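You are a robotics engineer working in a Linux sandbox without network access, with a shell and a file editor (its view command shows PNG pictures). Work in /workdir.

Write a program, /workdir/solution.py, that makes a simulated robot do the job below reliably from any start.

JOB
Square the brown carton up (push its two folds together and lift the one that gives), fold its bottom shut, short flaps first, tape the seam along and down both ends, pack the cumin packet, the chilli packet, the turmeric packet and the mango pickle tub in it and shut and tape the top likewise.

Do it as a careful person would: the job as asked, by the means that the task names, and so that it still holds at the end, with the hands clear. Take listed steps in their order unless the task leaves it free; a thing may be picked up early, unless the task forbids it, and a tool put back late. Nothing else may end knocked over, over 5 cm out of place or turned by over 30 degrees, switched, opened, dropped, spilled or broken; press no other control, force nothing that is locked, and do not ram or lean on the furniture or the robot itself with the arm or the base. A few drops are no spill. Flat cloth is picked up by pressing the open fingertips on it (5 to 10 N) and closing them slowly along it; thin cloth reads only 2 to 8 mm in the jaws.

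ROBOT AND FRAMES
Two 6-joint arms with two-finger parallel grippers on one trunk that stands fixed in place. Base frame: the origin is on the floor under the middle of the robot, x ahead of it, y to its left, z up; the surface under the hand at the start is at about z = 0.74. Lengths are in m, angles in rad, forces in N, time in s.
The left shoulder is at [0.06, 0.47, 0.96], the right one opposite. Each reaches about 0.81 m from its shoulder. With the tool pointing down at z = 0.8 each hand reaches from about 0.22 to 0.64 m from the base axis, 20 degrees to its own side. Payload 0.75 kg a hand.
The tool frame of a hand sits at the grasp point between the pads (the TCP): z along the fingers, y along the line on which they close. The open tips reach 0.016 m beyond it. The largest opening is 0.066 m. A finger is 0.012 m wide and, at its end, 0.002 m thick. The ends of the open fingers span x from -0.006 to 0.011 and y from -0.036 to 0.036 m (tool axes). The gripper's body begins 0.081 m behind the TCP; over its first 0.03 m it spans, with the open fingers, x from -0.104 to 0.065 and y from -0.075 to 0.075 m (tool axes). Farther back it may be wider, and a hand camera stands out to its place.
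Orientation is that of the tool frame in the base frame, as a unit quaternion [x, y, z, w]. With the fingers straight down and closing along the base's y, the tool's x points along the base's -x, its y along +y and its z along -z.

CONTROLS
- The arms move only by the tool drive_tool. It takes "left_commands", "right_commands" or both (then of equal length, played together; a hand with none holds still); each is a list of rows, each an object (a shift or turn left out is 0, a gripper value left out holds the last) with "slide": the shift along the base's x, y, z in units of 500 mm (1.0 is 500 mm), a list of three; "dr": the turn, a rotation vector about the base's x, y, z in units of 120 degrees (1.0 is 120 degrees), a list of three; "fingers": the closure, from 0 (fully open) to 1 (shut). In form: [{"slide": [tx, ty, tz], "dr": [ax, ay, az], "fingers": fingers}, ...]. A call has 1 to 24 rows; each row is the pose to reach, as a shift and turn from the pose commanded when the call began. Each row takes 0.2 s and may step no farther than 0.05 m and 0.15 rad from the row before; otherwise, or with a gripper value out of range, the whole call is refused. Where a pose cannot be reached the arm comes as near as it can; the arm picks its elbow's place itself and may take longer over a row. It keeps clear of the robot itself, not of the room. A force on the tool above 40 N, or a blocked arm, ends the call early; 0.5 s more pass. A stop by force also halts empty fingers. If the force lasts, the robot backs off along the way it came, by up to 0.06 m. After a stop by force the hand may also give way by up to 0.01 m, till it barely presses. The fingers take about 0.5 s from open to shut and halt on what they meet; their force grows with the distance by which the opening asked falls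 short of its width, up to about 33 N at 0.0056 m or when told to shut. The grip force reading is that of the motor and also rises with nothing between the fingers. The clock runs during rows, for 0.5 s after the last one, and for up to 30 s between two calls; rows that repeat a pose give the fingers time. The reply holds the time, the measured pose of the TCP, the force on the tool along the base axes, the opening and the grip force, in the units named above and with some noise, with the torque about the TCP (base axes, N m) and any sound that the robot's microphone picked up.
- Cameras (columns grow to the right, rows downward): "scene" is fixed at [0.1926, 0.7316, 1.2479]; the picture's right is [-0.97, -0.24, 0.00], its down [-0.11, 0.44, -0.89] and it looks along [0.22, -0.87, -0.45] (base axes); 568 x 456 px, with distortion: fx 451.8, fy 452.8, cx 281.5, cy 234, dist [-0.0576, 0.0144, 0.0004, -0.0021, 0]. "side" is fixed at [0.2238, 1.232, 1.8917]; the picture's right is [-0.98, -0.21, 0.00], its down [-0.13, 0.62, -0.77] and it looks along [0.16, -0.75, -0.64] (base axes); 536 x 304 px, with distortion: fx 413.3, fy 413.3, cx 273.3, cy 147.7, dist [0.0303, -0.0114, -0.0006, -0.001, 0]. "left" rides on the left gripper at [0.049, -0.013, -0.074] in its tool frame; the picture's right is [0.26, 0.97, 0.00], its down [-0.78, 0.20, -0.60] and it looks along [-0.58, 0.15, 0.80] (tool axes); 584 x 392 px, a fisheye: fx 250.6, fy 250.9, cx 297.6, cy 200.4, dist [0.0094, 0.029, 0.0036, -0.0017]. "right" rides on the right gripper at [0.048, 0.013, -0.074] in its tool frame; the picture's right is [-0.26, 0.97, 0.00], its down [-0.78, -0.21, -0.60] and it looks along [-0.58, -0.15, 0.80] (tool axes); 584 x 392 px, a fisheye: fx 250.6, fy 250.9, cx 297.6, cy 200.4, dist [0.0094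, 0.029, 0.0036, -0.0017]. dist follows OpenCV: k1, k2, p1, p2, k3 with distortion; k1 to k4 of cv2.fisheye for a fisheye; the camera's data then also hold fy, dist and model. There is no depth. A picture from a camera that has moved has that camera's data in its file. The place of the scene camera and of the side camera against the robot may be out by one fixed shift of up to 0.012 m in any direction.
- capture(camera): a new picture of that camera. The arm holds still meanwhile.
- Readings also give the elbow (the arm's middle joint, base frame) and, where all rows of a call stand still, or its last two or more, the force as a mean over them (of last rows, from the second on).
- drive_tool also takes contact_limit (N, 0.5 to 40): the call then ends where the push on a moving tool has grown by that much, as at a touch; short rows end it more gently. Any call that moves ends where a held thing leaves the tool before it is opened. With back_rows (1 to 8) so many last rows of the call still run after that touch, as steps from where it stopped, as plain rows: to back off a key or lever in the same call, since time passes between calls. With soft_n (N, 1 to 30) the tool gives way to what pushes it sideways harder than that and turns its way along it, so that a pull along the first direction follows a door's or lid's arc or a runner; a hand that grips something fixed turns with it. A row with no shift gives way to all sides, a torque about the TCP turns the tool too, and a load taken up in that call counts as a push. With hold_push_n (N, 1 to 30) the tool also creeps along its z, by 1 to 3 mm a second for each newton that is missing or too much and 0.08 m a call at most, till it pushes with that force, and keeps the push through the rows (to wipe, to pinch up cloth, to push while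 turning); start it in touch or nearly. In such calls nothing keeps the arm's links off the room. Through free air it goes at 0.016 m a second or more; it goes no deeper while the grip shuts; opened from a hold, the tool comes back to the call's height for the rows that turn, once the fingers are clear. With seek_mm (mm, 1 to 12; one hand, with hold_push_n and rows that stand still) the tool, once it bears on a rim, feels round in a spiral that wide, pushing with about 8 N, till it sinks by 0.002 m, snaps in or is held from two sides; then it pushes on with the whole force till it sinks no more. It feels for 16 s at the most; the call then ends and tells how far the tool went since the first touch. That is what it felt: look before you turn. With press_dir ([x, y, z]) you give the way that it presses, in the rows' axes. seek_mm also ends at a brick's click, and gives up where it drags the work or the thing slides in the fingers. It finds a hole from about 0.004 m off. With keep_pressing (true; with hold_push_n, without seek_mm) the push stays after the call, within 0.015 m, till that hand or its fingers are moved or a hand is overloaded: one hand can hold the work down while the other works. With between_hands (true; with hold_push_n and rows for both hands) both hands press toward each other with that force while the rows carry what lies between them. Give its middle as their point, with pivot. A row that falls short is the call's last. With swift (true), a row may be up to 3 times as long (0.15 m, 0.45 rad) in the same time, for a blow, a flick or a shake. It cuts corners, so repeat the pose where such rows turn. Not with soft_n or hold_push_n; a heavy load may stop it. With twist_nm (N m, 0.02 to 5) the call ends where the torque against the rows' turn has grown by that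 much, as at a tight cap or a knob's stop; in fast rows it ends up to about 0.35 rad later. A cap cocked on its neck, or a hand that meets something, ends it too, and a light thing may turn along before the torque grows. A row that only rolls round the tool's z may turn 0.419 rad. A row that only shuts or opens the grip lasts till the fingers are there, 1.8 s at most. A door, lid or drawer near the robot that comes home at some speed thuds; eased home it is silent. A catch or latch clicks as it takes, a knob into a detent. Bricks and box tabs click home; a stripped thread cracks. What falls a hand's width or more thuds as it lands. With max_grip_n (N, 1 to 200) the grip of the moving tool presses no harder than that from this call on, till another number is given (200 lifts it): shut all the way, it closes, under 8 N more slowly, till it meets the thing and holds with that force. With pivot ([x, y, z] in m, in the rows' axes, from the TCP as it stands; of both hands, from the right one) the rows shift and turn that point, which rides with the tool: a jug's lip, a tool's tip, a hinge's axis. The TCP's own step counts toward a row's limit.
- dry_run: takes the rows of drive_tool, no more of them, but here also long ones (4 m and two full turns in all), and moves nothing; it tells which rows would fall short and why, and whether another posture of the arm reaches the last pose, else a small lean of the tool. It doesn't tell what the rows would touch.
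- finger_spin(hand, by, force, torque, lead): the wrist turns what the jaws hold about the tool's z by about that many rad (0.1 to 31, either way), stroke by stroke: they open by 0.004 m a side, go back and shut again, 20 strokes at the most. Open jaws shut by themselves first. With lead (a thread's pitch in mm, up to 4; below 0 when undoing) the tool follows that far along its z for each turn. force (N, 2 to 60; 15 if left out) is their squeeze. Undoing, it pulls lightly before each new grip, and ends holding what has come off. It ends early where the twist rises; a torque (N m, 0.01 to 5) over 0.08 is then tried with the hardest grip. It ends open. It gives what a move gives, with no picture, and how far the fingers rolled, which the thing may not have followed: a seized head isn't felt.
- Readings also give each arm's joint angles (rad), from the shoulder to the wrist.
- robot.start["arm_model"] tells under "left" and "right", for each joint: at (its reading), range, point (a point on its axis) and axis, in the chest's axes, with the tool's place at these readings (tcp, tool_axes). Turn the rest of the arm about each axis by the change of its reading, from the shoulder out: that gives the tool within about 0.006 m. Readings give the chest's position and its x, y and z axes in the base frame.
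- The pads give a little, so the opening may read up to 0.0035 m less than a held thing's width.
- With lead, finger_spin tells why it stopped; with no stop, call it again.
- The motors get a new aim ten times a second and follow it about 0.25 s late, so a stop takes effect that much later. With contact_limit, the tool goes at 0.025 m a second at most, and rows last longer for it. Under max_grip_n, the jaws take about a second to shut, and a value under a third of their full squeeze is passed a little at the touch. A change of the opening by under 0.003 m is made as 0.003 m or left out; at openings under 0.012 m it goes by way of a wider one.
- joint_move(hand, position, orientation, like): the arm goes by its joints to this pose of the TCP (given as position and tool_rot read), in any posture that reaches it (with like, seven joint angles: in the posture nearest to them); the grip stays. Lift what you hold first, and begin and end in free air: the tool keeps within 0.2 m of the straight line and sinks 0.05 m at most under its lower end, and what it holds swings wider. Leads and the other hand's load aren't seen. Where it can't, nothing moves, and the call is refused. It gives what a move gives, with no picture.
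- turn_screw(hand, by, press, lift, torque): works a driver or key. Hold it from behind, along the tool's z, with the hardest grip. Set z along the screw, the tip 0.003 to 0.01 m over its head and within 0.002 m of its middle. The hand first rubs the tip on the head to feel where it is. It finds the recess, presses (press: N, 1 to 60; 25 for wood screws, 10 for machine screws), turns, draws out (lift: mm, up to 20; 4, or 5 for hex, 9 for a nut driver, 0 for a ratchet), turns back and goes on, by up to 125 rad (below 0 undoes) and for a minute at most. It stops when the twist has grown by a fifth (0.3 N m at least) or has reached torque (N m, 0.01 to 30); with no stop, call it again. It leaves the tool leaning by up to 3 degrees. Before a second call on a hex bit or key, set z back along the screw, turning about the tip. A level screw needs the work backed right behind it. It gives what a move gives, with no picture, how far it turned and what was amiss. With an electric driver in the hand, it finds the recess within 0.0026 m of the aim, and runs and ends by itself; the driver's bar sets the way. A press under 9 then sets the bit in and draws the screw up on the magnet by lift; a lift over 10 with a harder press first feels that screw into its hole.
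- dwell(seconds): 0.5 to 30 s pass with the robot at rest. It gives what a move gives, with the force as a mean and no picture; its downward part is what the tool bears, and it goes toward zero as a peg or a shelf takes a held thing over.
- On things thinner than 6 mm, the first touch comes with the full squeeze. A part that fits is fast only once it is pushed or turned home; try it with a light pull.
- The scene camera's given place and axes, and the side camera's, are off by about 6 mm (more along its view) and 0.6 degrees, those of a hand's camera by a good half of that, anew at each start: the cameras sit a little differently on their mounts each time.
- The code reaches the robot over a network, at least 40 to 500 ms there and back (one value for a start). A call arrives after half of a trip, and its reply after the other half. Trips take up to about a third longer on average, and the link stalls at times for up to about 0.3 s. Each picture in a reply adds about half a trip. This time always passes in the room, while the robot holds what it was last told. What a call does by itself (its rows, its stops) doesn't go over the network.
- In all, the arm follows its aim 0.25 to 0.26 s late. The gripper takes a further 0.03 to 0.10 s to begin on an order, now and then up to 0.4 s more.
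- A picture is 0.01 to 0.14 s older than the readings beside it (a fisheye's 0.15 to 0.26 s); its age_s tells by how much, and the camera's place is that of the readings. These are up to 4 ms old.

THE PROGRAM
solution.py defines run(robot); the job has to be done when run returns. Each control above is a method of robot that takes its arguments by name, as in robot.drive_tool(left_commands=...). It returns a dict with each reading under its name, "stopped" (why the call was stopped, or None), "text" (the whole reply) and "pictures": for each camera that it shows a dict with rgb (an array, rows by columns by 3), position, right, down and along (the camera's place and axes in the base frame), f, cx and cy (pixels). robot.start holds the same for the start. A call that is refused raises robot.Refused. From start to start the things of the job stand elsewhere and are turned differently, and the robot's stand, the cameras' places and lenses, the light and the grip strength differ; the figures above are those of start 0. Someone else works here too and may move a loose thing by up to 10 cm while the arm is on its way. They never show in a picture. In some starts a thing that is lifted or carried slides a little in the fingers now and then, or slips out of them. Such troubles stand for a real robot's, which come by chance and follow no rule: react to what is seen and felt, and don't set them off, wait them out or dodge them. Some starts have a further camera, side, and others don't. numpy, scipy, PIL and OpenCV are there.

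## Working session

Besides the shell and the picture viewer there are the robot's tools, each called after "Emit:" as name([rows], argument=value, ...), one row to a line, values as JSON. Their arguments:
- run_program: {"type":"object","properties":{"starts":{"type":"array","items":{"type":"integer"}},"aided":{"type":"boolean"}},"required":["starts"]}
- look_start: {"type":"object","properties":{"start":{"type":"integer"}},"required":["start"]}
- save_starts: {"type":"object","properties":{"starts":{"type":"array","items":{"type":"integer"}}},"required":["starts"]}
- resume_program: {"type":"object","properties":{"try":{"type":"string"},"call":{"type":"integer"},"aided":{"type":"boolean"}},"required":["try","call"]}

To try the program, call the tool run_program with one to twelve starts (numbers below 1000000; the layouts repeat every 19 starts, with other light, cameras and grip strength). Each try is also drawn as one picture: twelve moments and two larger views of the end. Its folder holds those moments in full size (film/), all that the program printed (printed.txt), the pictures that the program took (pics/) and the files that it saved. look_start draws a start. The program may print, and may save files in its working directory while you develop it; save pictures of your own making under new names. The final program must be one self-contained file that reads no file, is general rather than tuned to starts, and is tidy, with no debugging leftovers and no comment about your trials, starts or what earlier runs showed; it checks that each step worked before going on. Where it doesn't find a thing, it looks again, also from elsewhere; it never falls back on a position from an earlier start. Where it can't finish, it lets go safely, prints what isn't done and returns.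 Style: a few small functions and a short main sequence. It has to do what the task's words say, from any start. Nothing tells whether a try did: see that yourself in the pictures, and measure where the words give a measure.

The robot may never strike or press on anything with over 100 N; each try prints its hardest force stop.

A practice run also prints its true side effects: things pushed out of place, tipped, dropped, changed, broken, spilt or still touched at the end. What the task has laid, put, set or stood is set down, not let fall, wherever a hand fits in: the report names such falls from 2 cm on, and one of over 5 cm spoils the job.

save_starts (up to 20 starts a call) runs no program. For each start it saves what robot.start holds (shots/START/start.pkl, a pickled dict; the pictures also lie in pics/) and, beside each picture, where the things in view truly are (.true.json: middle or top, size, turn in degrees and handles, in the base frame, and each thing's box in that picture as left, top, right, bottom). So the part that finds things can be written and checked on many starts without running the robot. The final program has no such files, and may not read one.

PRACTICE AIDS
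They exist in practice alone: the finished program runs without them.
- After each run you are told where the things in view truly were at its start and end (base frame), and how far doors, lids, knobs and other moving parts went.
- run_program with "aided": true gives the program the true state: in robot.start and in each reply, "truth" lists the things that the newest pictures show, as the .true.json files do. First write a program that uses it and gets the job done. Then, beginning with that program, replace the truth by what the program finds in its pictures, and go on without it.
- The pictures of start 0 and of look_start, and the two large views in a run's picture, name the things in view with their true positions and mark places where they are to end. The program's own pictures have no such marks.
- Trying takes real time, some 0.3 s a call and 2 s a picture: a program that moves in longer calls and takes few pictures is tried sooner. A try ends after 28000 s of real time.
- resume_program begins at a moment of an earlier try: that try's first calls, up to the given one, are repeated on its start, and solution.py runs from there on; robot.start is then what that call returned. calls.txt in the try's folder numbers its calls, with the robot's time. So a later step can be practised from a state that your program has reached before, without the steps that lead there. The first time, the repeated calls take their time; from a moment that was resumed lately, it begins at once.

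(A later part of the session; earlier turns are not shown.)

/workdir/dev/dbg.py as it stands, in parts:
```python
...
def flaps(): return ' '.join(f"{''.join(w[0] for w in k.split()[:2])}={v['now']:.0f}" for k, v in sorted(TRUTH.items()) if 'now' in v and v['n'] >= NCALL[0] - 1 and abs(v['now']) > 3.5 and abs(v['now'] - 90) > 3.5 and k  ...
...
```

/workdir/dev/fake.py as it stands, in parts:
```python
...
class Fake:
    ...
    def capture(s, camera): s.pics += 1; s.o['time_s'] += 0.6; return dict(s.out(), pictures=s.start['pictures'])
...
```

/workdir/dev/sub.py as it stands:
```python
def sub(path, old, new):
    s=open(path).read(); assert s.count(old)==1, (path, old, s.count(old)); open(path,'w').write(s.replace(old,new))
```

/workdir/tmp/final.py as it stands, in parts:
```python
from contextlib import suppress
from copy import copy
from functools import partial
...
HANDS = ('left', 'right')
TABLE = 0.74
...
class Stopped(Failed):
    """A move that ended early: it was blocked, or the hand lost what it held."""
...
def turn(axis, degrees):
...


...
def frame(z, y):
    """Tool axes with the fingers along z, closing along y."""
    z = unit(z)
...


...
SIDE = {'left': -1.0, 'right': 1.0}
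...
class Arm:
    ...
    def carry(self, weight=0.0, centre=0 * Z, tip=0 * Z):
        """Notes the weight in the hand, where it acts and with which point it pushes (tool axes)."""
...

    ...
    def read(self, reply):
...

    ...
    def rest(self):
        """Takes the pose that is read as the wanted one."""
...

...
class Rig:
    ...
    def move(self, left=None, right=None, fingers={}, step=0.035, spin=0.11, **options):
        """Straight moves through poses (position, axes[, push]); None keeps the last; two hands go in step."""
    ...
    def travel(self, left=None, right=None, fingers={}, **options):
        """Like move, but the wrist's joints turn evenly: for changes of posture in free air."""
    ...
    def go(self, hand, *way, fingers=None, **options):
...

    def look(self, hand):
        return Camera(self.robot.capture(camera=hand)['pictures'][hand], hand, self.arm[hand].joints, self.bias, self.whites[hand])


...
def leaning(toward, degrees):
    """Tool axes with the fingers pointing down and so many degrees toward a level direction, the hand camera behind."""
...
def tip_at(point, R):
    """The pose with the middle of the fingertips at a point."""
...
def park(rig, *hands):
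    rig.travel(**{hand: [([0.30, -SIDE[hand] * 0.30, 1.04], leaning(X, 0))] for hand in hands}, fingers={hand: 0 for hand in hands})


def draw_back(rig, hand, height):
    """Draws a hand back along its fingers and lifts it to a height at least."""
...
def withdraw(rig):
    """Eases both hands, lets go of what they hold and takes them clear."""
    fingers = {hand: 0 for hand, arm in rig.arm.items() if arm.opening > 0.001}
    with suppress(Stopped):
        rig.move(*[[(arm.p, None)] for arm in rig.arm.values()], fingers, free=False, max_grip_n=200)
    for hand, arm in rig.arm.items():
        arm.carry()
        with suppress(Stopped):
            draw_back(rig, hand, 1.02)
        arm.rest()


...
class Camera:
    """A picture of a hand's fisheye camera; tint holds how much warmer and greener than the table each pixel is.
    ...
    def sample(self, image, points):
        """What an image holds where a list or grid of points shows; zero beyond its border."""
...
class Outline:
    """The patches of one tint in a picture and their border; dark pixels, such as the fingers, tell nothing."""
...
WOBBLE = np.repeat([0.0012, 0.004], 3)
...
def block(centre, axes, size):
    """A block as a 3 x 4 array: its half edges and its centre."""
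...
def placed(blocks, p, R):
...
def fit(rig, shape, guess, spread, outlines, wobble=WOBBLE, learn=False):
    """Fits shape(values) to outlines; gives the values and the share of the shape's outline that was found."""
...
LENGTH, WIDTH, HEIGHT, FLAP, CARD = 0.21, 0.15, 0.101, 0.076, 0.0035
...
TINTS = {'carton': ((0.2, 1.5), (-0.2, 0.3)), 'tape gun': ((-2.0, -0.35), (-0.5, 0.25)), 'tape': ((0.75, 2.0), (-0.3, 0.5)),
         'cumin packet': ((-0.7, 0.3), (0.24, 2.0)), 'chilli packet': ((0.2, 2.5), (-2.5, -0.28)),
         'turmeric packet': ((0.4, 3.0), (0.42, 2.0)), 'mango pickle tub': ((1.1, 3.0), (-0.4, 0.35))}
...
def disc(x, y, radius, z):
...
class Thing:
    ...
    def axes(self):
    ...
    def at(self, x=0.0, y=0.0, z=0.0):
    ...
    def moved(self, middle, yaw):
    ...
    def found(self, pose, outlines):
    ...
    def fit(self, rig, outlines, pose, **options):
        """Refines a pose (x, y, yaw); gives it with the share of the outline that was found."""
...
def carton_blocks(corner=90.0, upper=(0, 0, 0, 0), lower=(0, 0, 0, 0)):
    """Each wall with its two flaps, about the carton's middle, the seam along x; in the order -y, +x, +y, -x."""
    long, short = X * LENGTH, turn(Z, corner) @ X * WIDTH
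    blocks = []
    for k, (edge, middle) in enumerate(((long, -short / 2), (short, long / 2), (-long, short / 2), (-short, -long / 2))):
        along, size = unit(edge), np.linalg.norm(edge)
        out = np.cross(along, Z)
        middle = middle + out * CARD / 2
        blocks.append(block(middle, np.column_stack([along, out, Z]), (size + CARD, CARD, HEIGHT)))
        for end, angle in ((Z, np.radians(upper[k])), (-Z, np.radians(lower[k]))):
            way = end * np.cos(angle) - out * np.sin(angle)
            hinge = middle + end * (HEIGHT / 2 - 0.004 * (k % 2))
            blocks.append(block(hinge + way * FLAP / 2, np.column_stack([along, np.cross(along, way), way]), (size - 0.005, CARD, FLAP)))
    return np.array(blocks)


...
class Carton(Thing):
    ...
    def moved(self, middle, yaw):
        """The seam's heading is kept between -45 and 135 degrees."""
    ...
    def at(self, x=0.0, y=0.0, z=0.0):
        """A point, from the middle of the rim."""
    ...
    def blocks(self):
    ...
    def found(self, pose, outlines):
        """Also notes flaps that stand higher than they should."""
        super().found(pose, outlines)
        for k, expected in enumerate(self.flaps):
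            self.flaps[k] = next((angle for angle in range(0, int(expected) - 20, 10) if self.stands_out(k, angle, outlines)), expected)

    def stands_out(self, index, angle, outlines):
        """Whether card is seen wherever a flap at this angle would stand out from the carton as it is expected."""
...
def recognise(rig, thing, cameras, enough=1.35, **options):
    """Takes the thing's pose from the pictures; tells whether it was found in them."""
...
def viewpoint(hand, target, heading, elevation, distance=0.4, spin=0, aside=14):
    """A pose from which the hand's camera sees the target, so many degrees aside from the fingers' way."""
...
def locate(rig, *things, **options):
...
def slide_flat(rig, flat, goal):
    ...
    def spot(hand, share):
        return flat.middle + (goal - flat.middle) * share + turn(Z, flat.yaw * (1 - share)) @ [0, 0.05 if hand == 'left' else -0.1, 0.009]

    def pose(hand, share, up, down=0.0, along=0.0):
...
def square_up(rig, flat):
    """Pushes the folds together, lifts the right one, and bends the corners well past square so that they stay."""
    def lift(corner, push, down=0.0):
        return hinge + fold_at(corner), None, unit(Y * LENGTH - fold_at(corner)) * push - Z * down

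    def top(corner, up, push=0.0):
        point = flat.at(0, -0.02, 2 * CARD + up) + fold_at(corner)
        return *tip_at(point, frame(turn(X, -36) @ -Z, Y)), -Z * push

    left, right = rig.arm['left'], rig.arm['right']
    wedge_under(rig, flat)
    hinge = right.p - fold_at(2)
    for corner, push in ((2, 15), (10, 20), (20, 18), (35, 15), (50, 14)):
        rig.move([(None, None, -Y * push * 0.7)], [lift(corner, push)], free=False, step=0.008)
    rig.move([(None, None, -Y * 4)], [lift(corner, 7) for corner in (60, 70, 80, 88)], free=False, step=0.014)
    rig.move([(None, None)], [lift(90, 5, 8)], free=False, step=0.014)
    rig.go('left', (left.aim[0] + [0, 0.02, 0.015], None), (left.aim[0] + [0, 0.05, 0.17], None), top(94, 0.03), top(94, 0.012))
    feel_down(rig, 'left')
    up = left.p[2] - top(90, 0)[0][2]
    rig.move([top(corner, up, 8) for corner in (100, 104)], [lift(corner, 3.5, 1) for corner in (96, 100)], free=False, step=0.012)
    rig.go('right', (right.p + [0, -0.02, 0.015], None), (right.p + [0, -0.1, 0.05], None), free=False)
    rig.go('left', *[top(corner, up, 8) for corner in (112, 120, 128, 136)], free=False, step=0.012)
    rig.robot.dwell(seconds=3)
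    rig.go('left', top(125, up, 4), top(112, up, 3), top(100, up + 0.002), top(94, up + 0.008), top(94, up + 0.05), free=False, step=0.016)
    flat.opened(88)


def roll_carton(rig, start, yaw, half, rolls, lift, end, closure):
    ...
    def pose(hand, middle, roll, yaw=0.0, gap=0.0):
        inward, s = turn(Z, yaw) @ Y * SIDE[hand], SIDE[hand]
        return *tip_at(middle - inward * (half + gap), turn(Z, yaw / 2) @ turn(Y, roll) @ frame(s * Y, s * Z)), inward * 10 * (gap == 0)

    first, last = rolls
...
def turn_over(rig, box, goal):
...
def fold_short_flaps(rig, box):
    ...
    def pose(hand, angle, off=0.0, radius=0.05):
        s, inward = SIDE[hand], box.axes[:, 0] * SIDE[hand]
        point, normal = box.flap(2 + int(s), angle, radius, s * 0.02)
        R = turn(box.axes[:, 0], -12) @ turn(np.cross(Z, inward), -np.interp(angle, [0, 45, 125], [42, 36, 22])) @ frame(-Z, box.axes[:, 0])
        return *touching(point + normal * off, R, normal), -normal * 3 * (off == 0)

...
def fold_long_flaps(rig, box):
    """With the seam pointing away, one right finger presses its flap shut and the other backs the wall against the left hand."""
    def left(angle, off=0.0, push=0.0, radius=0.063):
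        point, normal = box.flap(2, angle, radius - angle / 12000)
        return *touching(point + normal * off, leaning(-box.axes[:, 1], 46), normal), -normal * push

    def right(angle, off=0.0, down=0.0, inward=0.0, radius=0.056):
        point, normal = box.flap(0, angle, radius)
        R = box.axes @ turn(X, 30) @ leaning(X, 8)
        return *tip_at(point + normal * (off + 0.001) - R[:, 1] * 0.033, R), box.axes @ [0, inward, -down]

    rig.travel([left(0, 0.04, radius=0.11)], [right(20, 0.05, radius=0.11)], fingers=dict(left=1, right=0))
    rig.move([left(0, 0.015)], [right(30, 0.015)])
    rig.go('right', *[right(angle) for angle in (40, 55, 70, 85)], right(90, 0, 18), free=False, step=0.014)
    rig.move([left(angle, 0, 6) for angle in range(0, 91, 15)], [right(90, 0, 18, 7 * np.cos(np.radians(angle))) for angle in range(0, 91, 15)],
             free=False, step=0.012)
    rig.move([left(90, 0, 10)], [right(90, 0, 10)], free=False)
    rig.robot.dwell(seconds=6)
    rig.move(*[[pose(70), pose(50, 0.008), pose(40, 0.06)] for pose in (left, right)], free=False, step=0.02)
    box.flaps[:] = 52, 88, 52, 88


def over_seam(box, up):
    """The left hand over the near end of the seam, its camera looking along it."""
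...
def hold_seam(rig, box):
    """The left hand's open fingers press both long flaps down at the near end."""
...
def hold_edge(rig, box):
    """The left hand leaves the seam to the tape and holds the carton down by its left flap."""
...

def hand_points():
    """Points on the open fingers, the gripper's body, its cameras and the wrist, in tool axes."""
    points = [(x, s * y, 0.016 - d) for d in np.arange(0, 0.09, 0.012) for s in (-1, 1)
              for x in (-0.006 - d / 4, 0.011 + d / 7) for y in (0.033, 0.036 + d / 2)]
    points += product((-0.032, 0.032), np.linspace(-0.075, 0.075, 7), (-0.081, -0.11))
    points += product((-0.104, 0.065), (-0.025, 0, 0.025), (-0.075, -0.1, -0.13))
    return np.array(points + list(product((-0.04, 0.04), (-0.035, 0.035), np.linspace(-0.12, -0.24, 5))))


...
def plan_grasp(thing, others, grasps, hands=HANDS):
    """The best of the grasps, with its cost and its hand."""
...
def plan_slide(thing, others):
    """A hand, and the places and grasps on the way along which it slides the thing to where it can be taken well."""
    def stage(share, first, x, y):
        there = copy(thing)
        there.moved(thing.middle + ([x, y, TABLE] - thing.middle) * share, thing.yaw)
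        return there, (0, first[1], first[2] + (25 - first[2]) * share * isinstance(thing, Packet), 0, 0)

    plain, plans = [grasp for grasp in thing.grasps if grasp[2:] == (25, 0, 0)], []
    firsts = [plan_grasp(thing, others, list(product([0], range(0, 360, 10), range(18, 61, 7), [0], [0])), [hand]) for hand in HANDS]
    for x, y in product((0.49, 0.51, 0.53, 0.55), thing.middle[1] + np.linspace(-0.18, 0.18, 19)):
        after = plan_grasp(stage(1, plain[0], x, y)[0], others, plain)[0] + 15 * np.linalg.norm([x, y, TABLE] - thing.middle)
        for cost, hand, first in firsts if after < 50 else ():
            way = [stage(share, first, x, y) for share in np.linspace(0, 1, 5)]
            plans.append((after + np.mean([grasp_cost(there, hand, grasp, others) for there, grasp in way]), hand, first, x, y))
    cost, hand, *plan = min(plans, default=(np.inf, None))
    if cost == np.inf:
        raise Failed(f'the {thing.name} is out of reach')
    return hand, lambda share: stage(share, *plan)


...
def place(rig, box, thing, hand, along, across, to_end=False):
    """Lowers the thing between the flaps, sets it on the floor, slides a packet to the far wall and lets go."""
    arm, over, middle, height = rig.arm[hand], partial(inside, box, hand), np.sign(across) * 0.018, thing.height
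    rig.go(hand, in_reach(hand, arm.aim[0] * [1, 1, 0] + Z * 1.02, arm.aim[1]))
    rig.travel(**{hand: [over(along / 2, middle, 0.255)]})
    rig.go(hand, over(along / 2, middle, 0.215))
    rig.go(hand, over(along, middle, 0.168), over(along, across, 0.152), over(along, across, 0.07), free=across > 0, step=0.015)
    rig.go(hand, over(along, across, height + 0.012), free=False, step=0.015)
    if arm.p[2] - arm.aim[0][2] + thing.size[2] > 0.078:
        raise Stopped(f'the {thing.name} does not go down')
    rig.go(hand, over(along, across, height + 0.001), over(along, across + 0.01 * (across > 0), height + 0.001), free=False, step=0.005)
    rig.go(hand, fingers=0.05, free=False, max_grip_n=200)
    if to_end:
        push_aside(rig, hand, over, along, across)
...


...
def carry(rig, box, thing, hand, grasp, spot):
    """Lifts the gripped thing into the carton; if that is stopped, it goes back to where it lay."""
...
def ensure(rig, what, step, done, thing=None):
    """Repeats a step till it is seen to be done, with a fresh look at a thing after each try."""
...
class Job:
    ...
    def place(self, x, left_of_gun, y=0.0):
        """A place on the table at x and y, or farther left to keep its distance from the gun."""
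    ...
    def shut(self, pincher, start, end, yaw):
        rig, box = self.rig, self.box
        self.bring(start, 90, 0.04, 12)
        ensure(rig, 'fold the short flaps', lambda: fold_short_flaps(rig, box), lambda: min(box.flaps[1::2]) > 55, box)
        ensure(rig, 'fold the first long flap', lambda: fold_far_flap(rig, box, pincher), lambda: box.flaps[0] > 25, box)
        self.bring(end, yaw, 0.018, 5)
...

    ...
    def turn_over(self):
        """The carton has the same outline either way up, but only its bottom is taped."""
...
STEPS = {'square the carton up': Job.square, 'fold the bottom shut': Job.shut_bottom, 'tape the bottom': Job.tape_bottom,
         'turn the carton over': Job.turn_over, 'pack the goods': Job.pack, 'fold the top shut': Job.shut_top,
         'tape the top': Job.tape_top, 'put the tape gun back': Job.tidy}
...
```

```bash
cd /workdir; python3 - <<'E'
exec(open('dev/sub.py').read())
m='src/10_motion.py'
sub(m,'from contextlib import suppress\n','''"""Squares a carton up, tapes its bottom, packs four goods in it and tapes its top, with two soft arms.

Things are found by fitting their shapes to the hand cameras' pictures. Each step is looked at afterwards and
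repeated if it did not work. The main sequence is STEPS, at the end of the file.
"""
from collections import namedtuple
from contextlib import suppress
''')
sub(m,'''        return Camera(self.robot.capture(camera=hand)['pictures'][hand], hand, self.arm[hand].joints, self.bias, self.whites[hand])
''','''        picture = self.robot.capture(camera=hand)['pictures'][hand]
        return Camera(picture, hand, self.arm[hand].joints, self.bias, self.whites[hand])
''')
sub(m,'''    rig.travel(**{hand: [([0.30, -SIDE[hand] * 0.30, 1.04], leaning(X, 0))] for hand in hands}, fingers={hand: 0 for hand in hands})
''','''    ways = {hand: [([0.30, -SIDE[hand] * 0.30, 1.04], leaning(X, 0))] for hand in hands}
    rig.travel(**ways, fingers=dict.fromkeys(hands, 0))
''')
sub(m,'''    with suppress(Stopped):
        rig.move(*''','''    with suppress(Failed):
        rig.move(*''')
sub(m,'''        with suppress(Stopped):
            draw_back''','''        with suppress(Failed):
            draw_back''')
t='src/30_things.py'
sub(t,'''            blocks.append(block(hinge + way * FLAP / 2, np.column_stack([along, np.cross(along, way), way]), (size - 0.005, CARD, FLAP)))
''','''            axes = np.column_stack([along, np.cross(along, way), way])
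            blocks.append(block(hinge + way * FLAP / 2, axes, (size - 0.005, CARD, FLAP)))
''')
sub(t,'''            self.flaps[k] = next((angle for angle in range(0, int(expected) - 20, 10) if self.stands_out(k, angle, outlines)), expected)
''','''            higher = range(0, int(expected) - 20, 10)
            self.flaps[k] = next((angle for angle in higher if self.stands_out(k, angle, outlines)), expected)
''')
q='src/40_squaring.py'
sub(q,'''        return flat.middle + (goal - flat.middle) * share + turn(Z, flat.yaw * (1 - share)) @ [0, 0.05 if hand == 'left' else -0.1, 0.009]
''','''        middle = flat.middle + (goal - flat.middle) * share
        return middle + turn(Z, flat.yaw * (1 - share)) @ [0, 0.05 if hand == 'left' else -0.1, 0.009]
''')
sub(q,'''    rig.move([top(corner, up, 8) for corner in (100, 104)], [lift(corner, 3.5, 1) for corner in (96, 100)], free=False, step=0.012)
''','''    rig.move([top(100, up, 8), top(104, up, 8)], [lift(96, 3.5, 1), lift(100, 3.5, 1)], free=False, step=0.012)
''')
sub(q,'''    rig.go('left', top(125, up, 4), top(112, up, 3), top(100, up + 0.002), top(94, up + 0.008), top(94, up + 0.05), free=False, step=0.016)
''','''    rig.go('left', top(125, up, 4), top(112, up, 3), top(100, up + 0.002), top(94, up + 0.008), top(94, up + 0.05),
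           free=False, step=0.016)
''')
sub(q,'''        return *tip_at(middle - inward * (half + gap), turn(Z, yaw / 2) @ turn(Y, roll) @ frame(s * Y, s * Z)), inward * 10 * (gap == 0)
''','''        R = turn(Z, yaw / 2) @ turn(Y, roll) @ frame(s * Y, s * Z)
        return *tip_at(middle - inward * (half + gap), R), inward * 10 * (gap == 0)
''')
c='src/50_closing.py'
sub(c,'''        R = turn(box.axes[:, 0], -12) @ turn(np.cross(Z, inward), -np.interp(angle, [0, 45, 125], [42, 36, 22])) @ frame(-Z, box.axes[:, 0])
''','''        lean = np.interp(angle, [0, 45, 125], [42, 36, 22])
        R = turn(box.axes[:, 0], -12) @ turn(np.cross(Z, inward), -lean) @ frame(-Z, box.axes[:, 0])
''')
sub(c,'''    rig.move([left(angle, 0, 6) for angle in range(0, 91, 15)], [right(90, 0, 18, 7 * np.cos(np.radians(angle))) for angle in range(0, 91, 15)],
             free=False, step=0.012)
''','''    angles = range(0, 91, 15)
    rig.move([left(angle, 0, 6) for angle in angles], [right(90, 0, 18, 7 * np.cos(np.radians(angle))) for angle in angles],
             free=False, step=0.012)
''')
p='src/70_packing.py'
sub(p,'''    firsts = [plan_grasp(thing, others, list(product([0], range(0, 360, 10), range(18, 61, 7), [0], [0])), [hand]) for hand in HANDS]
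''','''    firsts = [plan_grasp(thing, others, SLIDING_GRASPS, [hand]) for hand in HANDS]
''')
sub(p,'''def hand_points():''','''SLIDING_GRASPS = list(product([0], range(0, 360, 10), range(18, 61, 7), [0], [0]))


def hand_points():''')
sub(p,'''    rig.go(hand, over(along, across, height + 0.001), over(along, across + 0.01 * (across > 0), height + 0.001), free=False, step=0.005)
''','''    rig.go(hand, *[over(along, spot, height + 0.001) for spot in (across, across + 0.01 * (across > 0))], free=False, step=0.005)
''')
j='src/80_job.py'
sub(j,'''        rig, box = self.rig, self.box
        ensure(rig, 'turn the carton over', lambda: turn_over(rig, box, self.place(0.335, 0.3)), lambda: not seam_is_taped(rig, box), box)
''','''        rig, box, goal = self.rig, self.box, self.place(0.335, 0.3)
        ensure(rig, 'turn the carton over', lambda: turn_over(rig, box, goal), lambda: not seam_is_taped(rig, box), box)
''')
E
cat > src/60_taping.py <<'E'
# ---------------------------------------------------------------- the tape gun

# In the gun's own axes as it lies: x from the handle to the nose, z up.
GRIP, BALANCE = np.array([-0.045, -0.017, -0.007]), np.array([0.03, -0.005, -0.005])
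ROLLER, NOSE = np.array([0.141, -0.051, 0]), np.array([0.15, -0.051, -0.029])
HOLD = frame(turn(Y, -38) @ -Z, -Y)
TAPE = np.array([*disc(0.036, 0.008, 0.0535, (-0.024, 0.024)), block([0.107, -0.0115, 0], turn(Z, -62), (0.101, 0.001, 0.048))])
ROLLER_RADIUS, GUN_WEIGHT = 0.0115, 4.2
END = LENGTH / 2 + CARD + ROLLER_RADIUS

# The roller's place from the middle of the seam, the gun's lean, the roller's push, and the hand's roll against that push.
Step = namedtuple('Step', 'along up lean forward down wind across', defaults=[0.0] * 4)


def tipped(gun, angle, back=0.0, yaw=0.0, up=0.0):
    """The hand on the handle of the gun, which is raised by an angle on its nose; the nose lies so far back from its place."""
    G = turn(Z, yaw) @ gun.axes @ turn(Y, angle)
    return gun.at(NOSE[0] - back, NOSE[1] + yaw * 0.0005, up) + G @ (gun.grip - NOSE), G @ gun.hold


def take_gun(rig, gun):
    """Raises the gun on its nose before it is lifted, so that it hangs from the fingers and doesn't turn in them."""
    gun.grip, gun.hold, middle = GRIP, HOLD, gun.middle
    rig.travel(None, [tipped(gun, 0, up=0.22)], fingers=dict(right=0))
    rig.go('right', tipped(gun, 0, up=0.08))
    if not recognise(rig, gun, [rig.look('right')], 1.1, wobble=WOBBLE / 100) or np.linalg.norm(gun.middle - middle) > 0.03:
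        raise Stopped('the tape gun is not where it was')
    rig.go('right', tipped(gun, 0, up=0.04))
    rig.go('right', tipped(gun, 0), step=0.015)
    rig.go('right', fingers=1, free=False, max_grip_n=200)
    if not 0.012 < rig.arm['right'].opening < 0.03:
        raise Stopped('the tape gun was missed')
    rising = (10, 0.003), (25, 0.018), (40, 0.047), (55, 0.087, -6)
    rig.go('right', *[(*tipped(gun, *step), Z * 3) for step in rising], free=False)
    rig.arm['right'].carry(GUN_WEIGHT, HOLD.T @ (BALANCE - GRIP), HOLD.T @ (ROLLER - GRIP))
    rig.go('right', tipped(gun, 66, 0.115, -30), tipped(gun, 76, 0.145, -55, 0.006), tipped(gun, 80, 0.16, -68, 0.11))


def put_gun(rig, gun, rest):
    """Lays the gun as rest lies: stands it on its nose and draws the handle back and down, as a steep gun jams if pushed."""
    gun.moved(rest.middle, rest.yaw)
    rig.go('right', tipped(gun, 80, 0.15, -68, 0.11), tipped(gun, 76, 0.12, -55, 0.018))
    rig.go('right', tipped(gun, 72, 0.113, -48, 0.002), free=False, step=0.008)
    rig.arm['right'].carry(GUN_WEIGHT / 2)
    sinking = (60, 0.116, -25), (42, 0.116, -4), (28, 0.06), (15, 0.015), (5, 0.002), (0,)
    rig.go('right', *[tipped(gun, *step) for step in sinking], free=False, step=0.015)
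    rig.arm['right'].carry()
    rig.go('right', fingers=0, free=False)
    rig.go('right', tipped(gun, 0, up=0.04), tipped(gun, 0, up=0.22), free=False)


def sight_gun(rig, gun):
    """Finds in the left camera how far the gun has turned and slid in the fingers; tells whether it is seen to sit well."""
    def seat(droop, ahead, above):
        return GRIP + [ahead, 0, above], turn(Y, -droop) @ HOLD

    def tape(values):
        grip, hold = seat(*values)
        return placed(TAPE, arm.p - arm.R @ hold.T @ grip, arm.R @ hold.T)

    arm, outlines = rig.arm['right'], [Outline(rig.look('left'), TINTS['tape'])]
    for guesses in (product((0, 7, 14, -7), [0], [0]), product((0, 10, -10), (0, -0.025, -0.05), (0, 0.02))):
        values, share = max((fit(rig, tape, guess, [5, 0.008, 0.004], outlines) for guess in guesses), key=lambda found: found[1])
        if share > 0.6:
            gun.grip, gun.hold = seat(*values)
            return abs(values[1]) < 0.022 and abs(values[2]) < 0.017
    return False


# ---------------------------------------------------------------- taping

def roll(rig, box, gun, *way, free=False, **options):
    """Takes the roller through steps and gives where it is read to be; allows for its sideways drift."""
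    def pose(along, up, lean, forward, down, wind, across):
        G = box.axes @ turn(Y, -lean) @ np.column_stack([-Z, X, -Y])
        drift = (along + 0.08) * (0.075 if box.upright else 0.03) - abs(wind) * 0.0006
        roller = origin + box.axes @ [along, across - drift, up]
        return roller + G @ (gun.grip - ROLLER), G @ gun.hold @ turn(Z, wind), box.axes @ [forward, 0, -down]

    arm, origin = rig.arm['right'], box.at(z=0.003 + ROLLER_RADIUS)
    rig.go('right', *[pose(*Step(*step)) for step in way], free=free, **options)
    return (arm.p + arm.R @ gun.hold.T @ (ROLLER - gun.grip) - origin) @ box.axes


def unwound(rig):
    """How often the tape was heard to unwind since it last snapped."""
    return rig.heard.split('snap')[-1].count('rip')


def winding(arm):
    """How far the hand is rolled at a wall: a weak grip bears the roller's push only once the handle has pried it open."""
    return np.clip(1.45 * (29.5 - arm.squeeze), 0, 14)


def tape_far_wall(rig, box, gun):
    """Rolls up the far wall till the tape is heard to unwind."""
    steer = partial(roll, rig, box, gun)
    for wind in winding(rig.arm['right']) + np.array([0, 4]):
        steer(Step(END + 0.02, 0.04, 0, across=-0.12))
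        steer((END + 0.02, 0.025, 0), free=True)
        if not sight_gun(rig, gun):
            raise Stopped('the tape gun does not sit well in the hand')
        steer((END + 0.022, -0.02, -8), (END + 0.022, -0.074, -8), (END + 0.018, -0.068, -8), free=True)
        steer((END + 0.012, -0.064, -8), free=True)
        rig.heard = ''
        steer(Step(END - 0.003, -0.058, -8, forward=wind / 6 - 6.5, down=-3, wind=0.8 * wind),
              Step(END - 0.003, -0.02, -8, forward=wind / 6 - 7.5, down=-3, wind=1.2 * wind), step=0.004)
        if unwound(rig) > 1:
            return
        steer((END + 0.02, -0.02, -8), (END + 0.02, 0.025, 0))
    raise Stopped('the tape did not take')


def tape_far_edge(rig, box, gun):
    """Rolls on up till the roller comes over the edge, and onto the seam."""
    steer = partial(roll, rig, box, gun)
    steer(Step(END - 0.005, -0.01, -8, forward=-4, down=-3), step=0.004)
    for up in np.arange(0, 0.022, 0.004):
        if steer(Step(END - 0.018, up, -6, forward=-2, down=-2), step=0.005)[0] < END - 0.025:
            break
    way = (END - 0.03, up, -5), Step(END - 0.032, -0.002, -4, down=8), Step(END - 0.075, -0.002, 3, down=10)
    if steer(*way, step=0.008)[0] > END - 0.055:
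        raise Stopped('the roller did not get over the far edge')
    if 'snap' in rig.heard:
        raise Stopped('the tape tore at the far edge')
    sight_gun(rig, gun)


def tape_along(rig, box, gun):
    """Rolls along the seam to the near edge, leaning the gun ever more."""
    roll(rig, box, gun, Step(0.11 - END, -0.002, 10, down=10), Step(0.06 - END, -0.002, 25, down=8),
         Step(0.025 - END, 0, 52, down=6), Step(0.006 - END, 0, 57, down=5), step=0.008, spin=0.06)


def tape_near_wall(rig, box, gun):
    """Presses close under the edge and rolls down; a gun that pries the fingers apart is pushed more gently."""
    steer, arm, wall = partial(roll, rig, box, gun), rig.arm['right'], 0.002 - END
    for out in -END - np.array([0.005, 0.012, 0.019]):
        low = -0.04 - steer(Step(out, -0.006, 59, down=2), (out, -0.02, 62), step=0.005)[2]
        seated, wind = arm.opening, winding(arm)
        steer((out, low, 64), Step(wall, low - 0.004, 66, forward=3.5 - wind / 5, wind=-wind / 3), step=0.004)
        pried = (arm.opening - seated) / 0.0025 + wind / 50
        push, wind = np.clip(6.3 - 3.2 * pried, 4, 6), wind * np.clip(1.35 - 0.8 * pried, 0.6, 1.2)
        steer(Step(wall, low - 0.009 + wind / 3000, 67, forward=push - 1, wind=-0.9 * wind), step=0.004, spin=0.04)
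        if steer(Step(wall, -0.058, 67, forward=push + 0.5, wind=-wind), step=0.004)[2] < wind / 400 - 0.04:
            return
    raise Stopped('the roller did not get over the near edge')


def cut_tape(rig, box, gun):
    """Tips the blade onto the tape and lifts the gun off."""
    roll(rig, box, gun, Step(0.002 - END, -0.056, 42, forward=4), (-0.028 - END, -0.052, 40), step=0.008, spin=0.05)
    roll(rig, box, gun, (-0.038 - END, 0.05, 32), step=0.02)


def stow_gun(rig, box, gun, rest):
    """Looks once more how the gun sits in the fingers, and lays it down as rest lies."""
    roll(rig, box, gun, Step(0, 0.09, 10, across=-0.12), Step(END, 0.08, 0, across=-0.1), Step(END, 0.07, 0, across=-0.03))
    rig.travel([over_seam(box, 0.07)], fingers=dict(left=0))
    sight_gun(rig, gun)
    roll(rig, box, gun, Step(0.08, 0.07, 0, across=-0.2))
    put_gun(rig, gun, rest)


def tape_seam(rig, box, gun, rest):
    """Tapes the seam and notes whether the strip is in one piece; lays the gun down, also if the taping was stopped."""
    locate(rig, gun)
    park(rig, 'left')
    take_gun(rig, gun)
    try:
        hold_seam(rig, box)
        tape_far_wall(rig, box, gun)
        tape_far_edge(rig, box, gun)
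        hold_edge(rig, box)
        tape_along(rig, box, gun)
        tape_near_wall(rig, box, gun)
        box.taped = 'snap' not in rig.heard and unwound(rig) > 7
        cut_tape(rig, box, gun)
    except Failed:
        draw_back(rig, 'right', TABLE + box.rim + 0.25)
        raise
    finally:
        rig.go('left', (rig.arm['left'].p + box.axes @ [0, 0.02, 0.05], None), free=False)
        if rig.arm['right'].opening > 0.012:
            stow_gun(rig, box, gun, rest)


def tape_shows(camera, image, box, along, up):
    """How much more an image holds on the carton's middle than on the bare card on both sides of it."""
    spots = [[box.at(along, y + d, up) for d in np.linspace(-0.008, 0.008, 9)] for y in (-0.052, 0, 0.052)]
    return np.median(camera.sample(image, spots), 1) @ [-0.5, 1, -0.5]


def seam_is_taped(rig, box):
    rig.travel([viewpoint('left', box.at(), 35 - box.yaw, 50)], fingers=dict(left=0))
    camera = rig.look('left')
    return sum(tape_shows(camera, camera.tint[..., 0], box, along, 0.004) > 0.3 for along in np.linspace(-0.09, 0.09, 7)) > 4


def ends_are_taped(rig, box):
    """On the walls the tape looks warmer than the card or, where it mirrors the table, brighter."""
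    def shows(camera, along):
        image = camera.tint[..., 0] + np.log(camera.light + 4)
        return max(tape_shows(camera, image, box, along, up) for up in (-0.028, -0.036)) > 0.13

    wall = LENGTH / 2 + CARD
    rig.travel([viewpoint('left', box.at(-wall, 0, -0.02), 30 - box.yaw, 40, 0.2, aside=42)],
               [viewpoint('right', box.at(wall, 0, -0.02), 135 + box.yaw, 45, 0.18, aside=42)], fingers=dict(left=0, right=0))
    return shows(rig.look('left'), -wall) and shows(rig.look('right'), wall)


E
cat src/[0-8]*.py > tmp/final.py; python3 dev/lint.py 130; grep -n -B3 "^# -----" tmp/final.py | grep -c "^[0-9]*-$"; grep -c "^# -----" tmp/final.py; ls shots | head -30 | tr '\n' ' '; ./mk.sh dev/full.py; python3 dev/fake.py 3 2>&1 | tail -8
```

```text
long fit 26
long square_up 26
unused arg found outlines
1624 lines; [(120, 39), (130, 0), (135, 0), (140, 0)]
24
12
0 1 10 11 12 13 14 15 16 17 18 2 3 4 5 6 7 8 9 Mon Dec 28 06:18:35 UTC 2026
===== 3 turn the carton over 375s
roll_carton #151 400s [l 10 body/table] [r 10 body/table] [ro 10 motor/handle]
===== 4 pack the goods 413s
===== 5 fold the top shut 694s
===== 6 tape the top 804s
===== 7 put the tape gun back 928s
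===== END 936s
end 936.4000000000026 calls 372 pics 110
```

```bash
cd /workdir; cat src/[0-8]*.py > solution.py; python3 -m py_compile solution.py; cp solution.py tmp/clean_077.py; cp -r src tmp/src_077
```

```text
(no output)
```

Emit:
run_program(starts=[259,260,261,262,263,264,265,266,267,268,269,270])

```text
start 259: the program ran to its end; ended at 273 s after 123 calls; force stops 0; side effects: none; picture: runs/077_start259/film.png
truly, at the start (base frame, m): brown carton middle [0.405, 0.071, 0.742], turned -85.0 degrees; cumin packet middle [0.631, 0.127, 0.758], turned 127.0 degrees; brown carton inside top [0.36, 0.067, 0.818], turned -85.0 degrees; chilli packet middle [0.585, 0.037, 0.758], turned -89.0 degrees; turmeric packet middle [0.624, -0.052, 0.758], turned -122.0 degrees; mango pickle tub middle [0.59, -0.147, 0.774], turned -133.0 degrees; brown carton back bottom flap middle [0.328, -0.086, 0.751], turned to 0.0 degrees (shut 90.0, open 0.0); brown carton right bottom flap middle [0.335, -0.116, 0.744], turned to -0.0 degrees (shut 90.0, open 0.0); brown carton back wall middle [0.417, -0.079, 0.751], turned to 178.0 degrees (shut 90.0, open 0.0); brown carton right wall middle [0.42, -0.109, 0.744], turned to 2.0 degrees (shut 90.0, open 0.0); brown carton back top flap middle [0.506, -0.071, 0.751], turned to 0.0 degrees (shut 90.0, open 0.0); blue tape gun middle [0.423, -0.269, 0.769], turned -2.0 degrees; brown carton right top flap middle [0.504, -0.102, 0.744], turned to -0.0 degrees (shut 90.0, open 0.0); brown carton front bottom flap middle [0.316, 0.063, 0.742], turned to 0.0 degrees (shut 90.0, open 0.0); brown carton left wall middle [0.402, 0.101, 0.748], turned to 2.0 degrees (shut 90.0, open 0.0); brown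 carton left bottom flap middle [0.318, 0.094, 0.748], turned to 0.0 degrees (shut 90.0, open 0.0)
truly, at the end (base frame, m): brown carton middle [0.242, 0.064, 0.866], turned -90.0 degrees; cumin packet middle [0.631, 0.127, 0.758], turned 127.0 degrees; brown carton inside top [0.319, 0.065, 0.911], turned -90.0 degrees; chilli packet middle [0.585, 0.037, 0.758], turned -89.0 degrees; turmeric packet middle [0.624, -0.052, 0.758], turned -122.0 degrees; mango pickle tub middle [0.59, -0.147, 0.774], turned -133.0 degrees; brown carton front bottom flap middle [0.242, 0.064, 0.955], turned to 0.1 degrees (shut 90.0, open 0.0); brown carton right bottom flap middle [0.32, -0.006, 0.92], turned to 79.6 degrees (shut 90.0, open 0.0); brown carton left bottom flap middle [0.319, 0.133, 0.92], turned to 80.4 degrees (shut 90.0, open 0.0); brown carton back bottom flap middle [0.396, 0.063, 0.955], turned to 0.0 degrees (shut 90.0, open 0.0); brown carton right wall middle [0.319, -0.043, 0.866], turned to 89.1 degrees (shut 90.0, open 0.0); brown carton left wall middle [0.319, 0.17, 0.866], turned to 89.1 degrees (shut 90.0, open 0.0); brown carton back wall middle [0.396, 0.063, 0.866], turned to 90.9 degrees (shut 90.0, open 0.0); brown carton left top flap middle [0.319, 0.17, 0.782], turned to -0.0 degrees (shut 90.0, open 0.0); brown carton right top flap middle [0.319, -0.043, 0.782], turned to 0.0 degrees (shut 90.0, open 0.0); brown carton front top flap middle [0.243, 0.064, 0.778], turned to 1.1 degrees (shut 90.0, open 0.0)
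truly, parts that move: brown carton back bottom flap turns from 90 (shut) to 0 (open) degrees: 0 at the start, 0 to 0 on the way, 0 at the end; brown carton right bottom flap turns from 90 (shut) to 0 (open) degrees: -0 at the start, -0 to 132.3 on the way, 79.6 at the end; brown carton back wall turns from 90 (shut) to 0 (open) degrees: 178 at the start, 45 to 178 on the way, 90.9 at the end; brown carton right wall turns from 90 (shut) to 0 (open) degrees: 2 at the start, 2 to 135 on the way, 89.1 at the end; brown carton back top flap turns from 90 (shut) to 0 (open) degrees: 0 at the start, 0 to 2.1 on the way, 0.3 at the end; brown carton right top flap turns from 90 (shut) to 0 (open) degrees: -0 at the start, -0 to -0 on the way, 0 at the end; brown carton front bottom flap turns from 90 (shut) to 0 (open) degrees: 0 at the start, 0 to 0.1 on the way, 0.1 at the end; brown carton left wall turns from 90 (shut) to 0 (open) degrees: 2 at the start, 2 to 135 on the way, 89.1 at the end
Stopped: could not fold the short flaps. Not done: fold the bottom shut, tape the bottom, turn the carton over, pack the goods, fold the top shut, tape the top, put the tape gun back.

start 260: the program ran to its end; ended at 1039 s after 493 calls; force stops 0; side effects: none; picture: runs/077_start260/film.png
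truly, at the start (base frame, m): brown carton middle [0.385, 0.12, 0.742], turned -90.0 degrees; cumin packet middle [0.608, 0.201, 0.758], turned 178.0 degrees; brown carton inside top [0.34, 0.12, 0.818], turned -90.0 degrees; chilli packet middle [0.585, 0.087, 0.758], turned -89.0 degrees; turmeric packet middle [0.554, -0.008, 0.758], turned -170.0 degrees; mango pickle tub middle [0.586, -0.104, 0.774], turned -104.0 degrees; brown carton back bottom flap middle [0.296, -0.03, 0.751], turned to 0.0 degrees (shut 90.0, open 0.0); brown carton left wall middle [0.385, 0.15, 0.748], turned to 2.0 degrees (shut 90.0, open 0.0); brown carton right bottom flap middle [0.3, -0.06, 0.744], turned to -0.0 degrees (shut 90.0, open 0.0); brown carton left bottom flap middle [0.3, 0.15, 0.748], turned to 0.0 degrees (shut 90.0, open 0.0); brown carton back wall middle [0.385, -0.03, 0.751], turned to 178.0 degrees (shut 90.0, open 0.0); brown carton right wall middle [0.385, -0.06, 0.744], turned to 2.0 degrees (shut 90.0, open 0.0); brown carton front bottom flap middle [0.296, 0.12, 0.742], turned to 0.0 degrees (shut 90.0, open 0.0); brown carton left top flap middle [0.47, 0.15, 0.748], turned to 0.0 degrees (shut 90.0, open 0.0); brown carton front top flap middle [0.474, 0.12, 0.742], turned to 0.0 degrees (shut 90.0, open 0.0); brown carton back top flap middle [0.474, -0.03, 0.751], turned to 0.0 degrees (shut 90.0, open 0.0)
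truly, at the end (base frame, m): brown carton middle [0.369, -0.064, 0.792], turned 157.0 degrees; cumin packet middle [0.461, -0.046, 0.765], turned 160.0 degrees; brown carton inside top [0.398, 0.007, 0.748], turned 157.0 degrees; chilli packet middle [0.339, -0.003, 0.765], turned 159.0 degrees; turmeric packet middle [0.395, -0.026, 0.763], turned 159.0 degrees; mango pickle tub middle [0.411, 0.047, 0.777], turned -67.0 degrees; blue tape gun middle [0.422, -0.22, 0.769], turned 1.0 degrees; brown carton right top flap middle [0.332, 0.036, 0.839], turned to 90.0 degrees (shut 90.0, open 0.0); brown carton back top flap middle [0.407, 0.045, 0.843], turned to 90.3 degrees (shut 90.0, open 0.0); brown carton front top flap middle [0.383, -0.028, 0.843], turned to 90.3 degrees (shut 90.0, open 0.0); brown carton right wall middle [0.297, 0.05, 0.792], turned to 87.5 degrees (shut 90.0, open 0.0); brown carton back wall middle [0.422, 0.081, 0.792], turned to 92.5 degrees (shut 90.0, open 0.0); brown carton left top flap middle [0.458, -0.019, 0.839], turned to 90.0 degrees (shut 90.0, open 0.0); duster middle [0.483, -0.484, 0.76], its own corners [[0.441, -0.521, 0.744], [0.397, -0.464, 0.756], [0.572, -0.461, 0.744], [0.546, -0.52, 0.745]], 24% lying open; brown carton right bottom flap middle [0.332, 0.036, 0.745], turned to 89.7 degrees (shut 90.0, open 0.0); brown carton back bottom flap middle [0.407, 0.045, 0.742], turned to 90.0 degrees (shut 90.0, open 0.0)
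truly, parts that move: brown carton back bottom flap turns from 90 (shut) to 0 (open) degrees: 0 at the start, -1.7 to 90.3 on the way, 90 at the end; brown carton left wall turns from 90 (shut) to 0 (open) degrees: 2 at the start, 2 to 135 on the way, 87.5 at the end; brown carton right bottom flap turns from 90 (shut) to 0 (open) degrees: -0 at the start, -0 to 133.3 on the way, 89.7 at the end; brown carton left bottom flap turns from 90 (shut) to 0 (open) degrees: 0 at the start, 0 to 133.2 on the way, 89.7 at the end; brown carton back wall turns from 90 (shut) to 0 (open) degrees: 178 at the start, 45 to 178 on the way, 92.5 at the end; brown carton right wall turns from 90 (shut) to 0 (open) degrees: 2 at the start, 2 to 135 on the way, 87.5 at the end; brown carton front bottom flap turns from 90 (shut) to 0 (open) degrees: 0 at the start, -0.5 to 90.3 on the way, 90 at the end; brown carton left top flap turns from 90 (shut) to 0 (open) degrees: 0 at the start, -0.6 to 131.6 on the way, 90 at the end

start 261: the program ran to its end; ended at 1034 s after 532 calls; force stops 0; side effects: none; picture: runs/077_start261/film.png
truly, at the start (base frame, m): brown carton middle [0.403, 0.074, 0.742], turned -113.0 degrees; cumin packet middle [0.624, 0.15, 0.758], turned 123.0 degrees; brown carton inside top [0.362, 0.091, 0.818], turned -113.0 degrees; chilli packet middle [0.619, 0.048, 0.758], turned -79.0 degrees; turmeric packet middle [0.607, -0.046, 0.758], turned -80.0 degrees; mango pickle tub middle [0.623, -0.123, 0.774], turned -177.0 degrees; brown carton back wall middle [0.344, -0.064, 0.751], turned to 178.0 degrees (shut 90.0, open 0.0); brown carton right wall middle [0.332, -0.092, 0.744], turned to 2.0 degrees (shut 90.0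, open 0.0); brown carton back top flap middle [0.426, -0.099, 0.751], turned to 0.0 degrees (shut 90.0, open 0.0); brown carton right top flap middle [0.411, -0.125, 0.744], turned to -0.0 degrees (shut 90.0, open 0.0); brown carton back bottom flap middle [0.263, -0.03, 0.751], turned to 0.0 degrees (shut 90.0, open 0.0); brown carton right bottom flap middle [0.254, -0.059, 0.744], turned to -0.0 degrees (shut 90.0, open 0.0); brown carton left bottom flap middle [0.336, 0.135, 0.748], turned to 0.0 degrees (shut 90.0, open 0.0); brown carton front bottom flap middle [0.321, 0.108, 0.742], turned to 0.0 degrees (shut 90.0, open 0.0); blue tape gun middle [0.493, -0.26, 0.769], turned 0.0 degrees; brown carton left wall middle [0.415, 0.101, 0.748], turned to 2.0 degrees (shut 90.0, open 0.0)
truly, at the end (base frame, m): brown carton middle [0.359, -0.06, 0.792], turned 156.0 degrees; cumin packet middle [0.423, -0.036, 0.765], turned -24.0 degrees; brown carton inside top [0.39, 0.01, 0.748], turned 156.0 degrees; chilli packet middle [0.303, 0.013, 0.765], turned 158.0 degrees; turmeric packet middle [0.366, -0.014, 0.764], turned 155.0 degrees; mango pickle tub middle [0.403, 0.057, 0.777], turned -143.0 degrees; brown carton right top flap middle [0.326, 0.039, 0.839], turned to 90.0 degrees (shut 90.0, open 0.0); brown carton back top flap middle [0.404, 0.046, 0.843], turned to 90.3 degrees (shut 90.0, open 0.0); brown carton front top flap middle [0.375, -0.025, 0.843], turned to 90.3 degrees (shut 90.0, open 0.0); blue tape gun middle [0.495, -0.263, 0.769], turned -2.0 degrees; brown carton right wall middle [0.291, 0.053, 0.792], turned to 89.1 degrees (shut 90.0, open 0.0); brown carton back wall middle [0.419, 0.081, 0.792], turned to 90.9 degrees (shut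 90.0, open 0.0); brown carton left top flap middle [0.452, -0.017, 0.839], turned to 90.0 degrees (shut 90.0, open 0.0); brown carton right bottom flap middle [0.326, 0.039, 0.745], turned to 89.7 degrees (shut 90.0, open 0.0); duster middle [0.483, -0.534, 0.76], its own corners [[0.441, -0.571, 0.744], [0.397, -0.514, 0.756], [0.572, -0.511, 0.744], [0.546, -0.57, 0.745]], 24% lying open; brown carton back bottom flap middle [0.404, 0.046, 0.742], turned to 90.0 degrees (shut 90.0, open 0.0)
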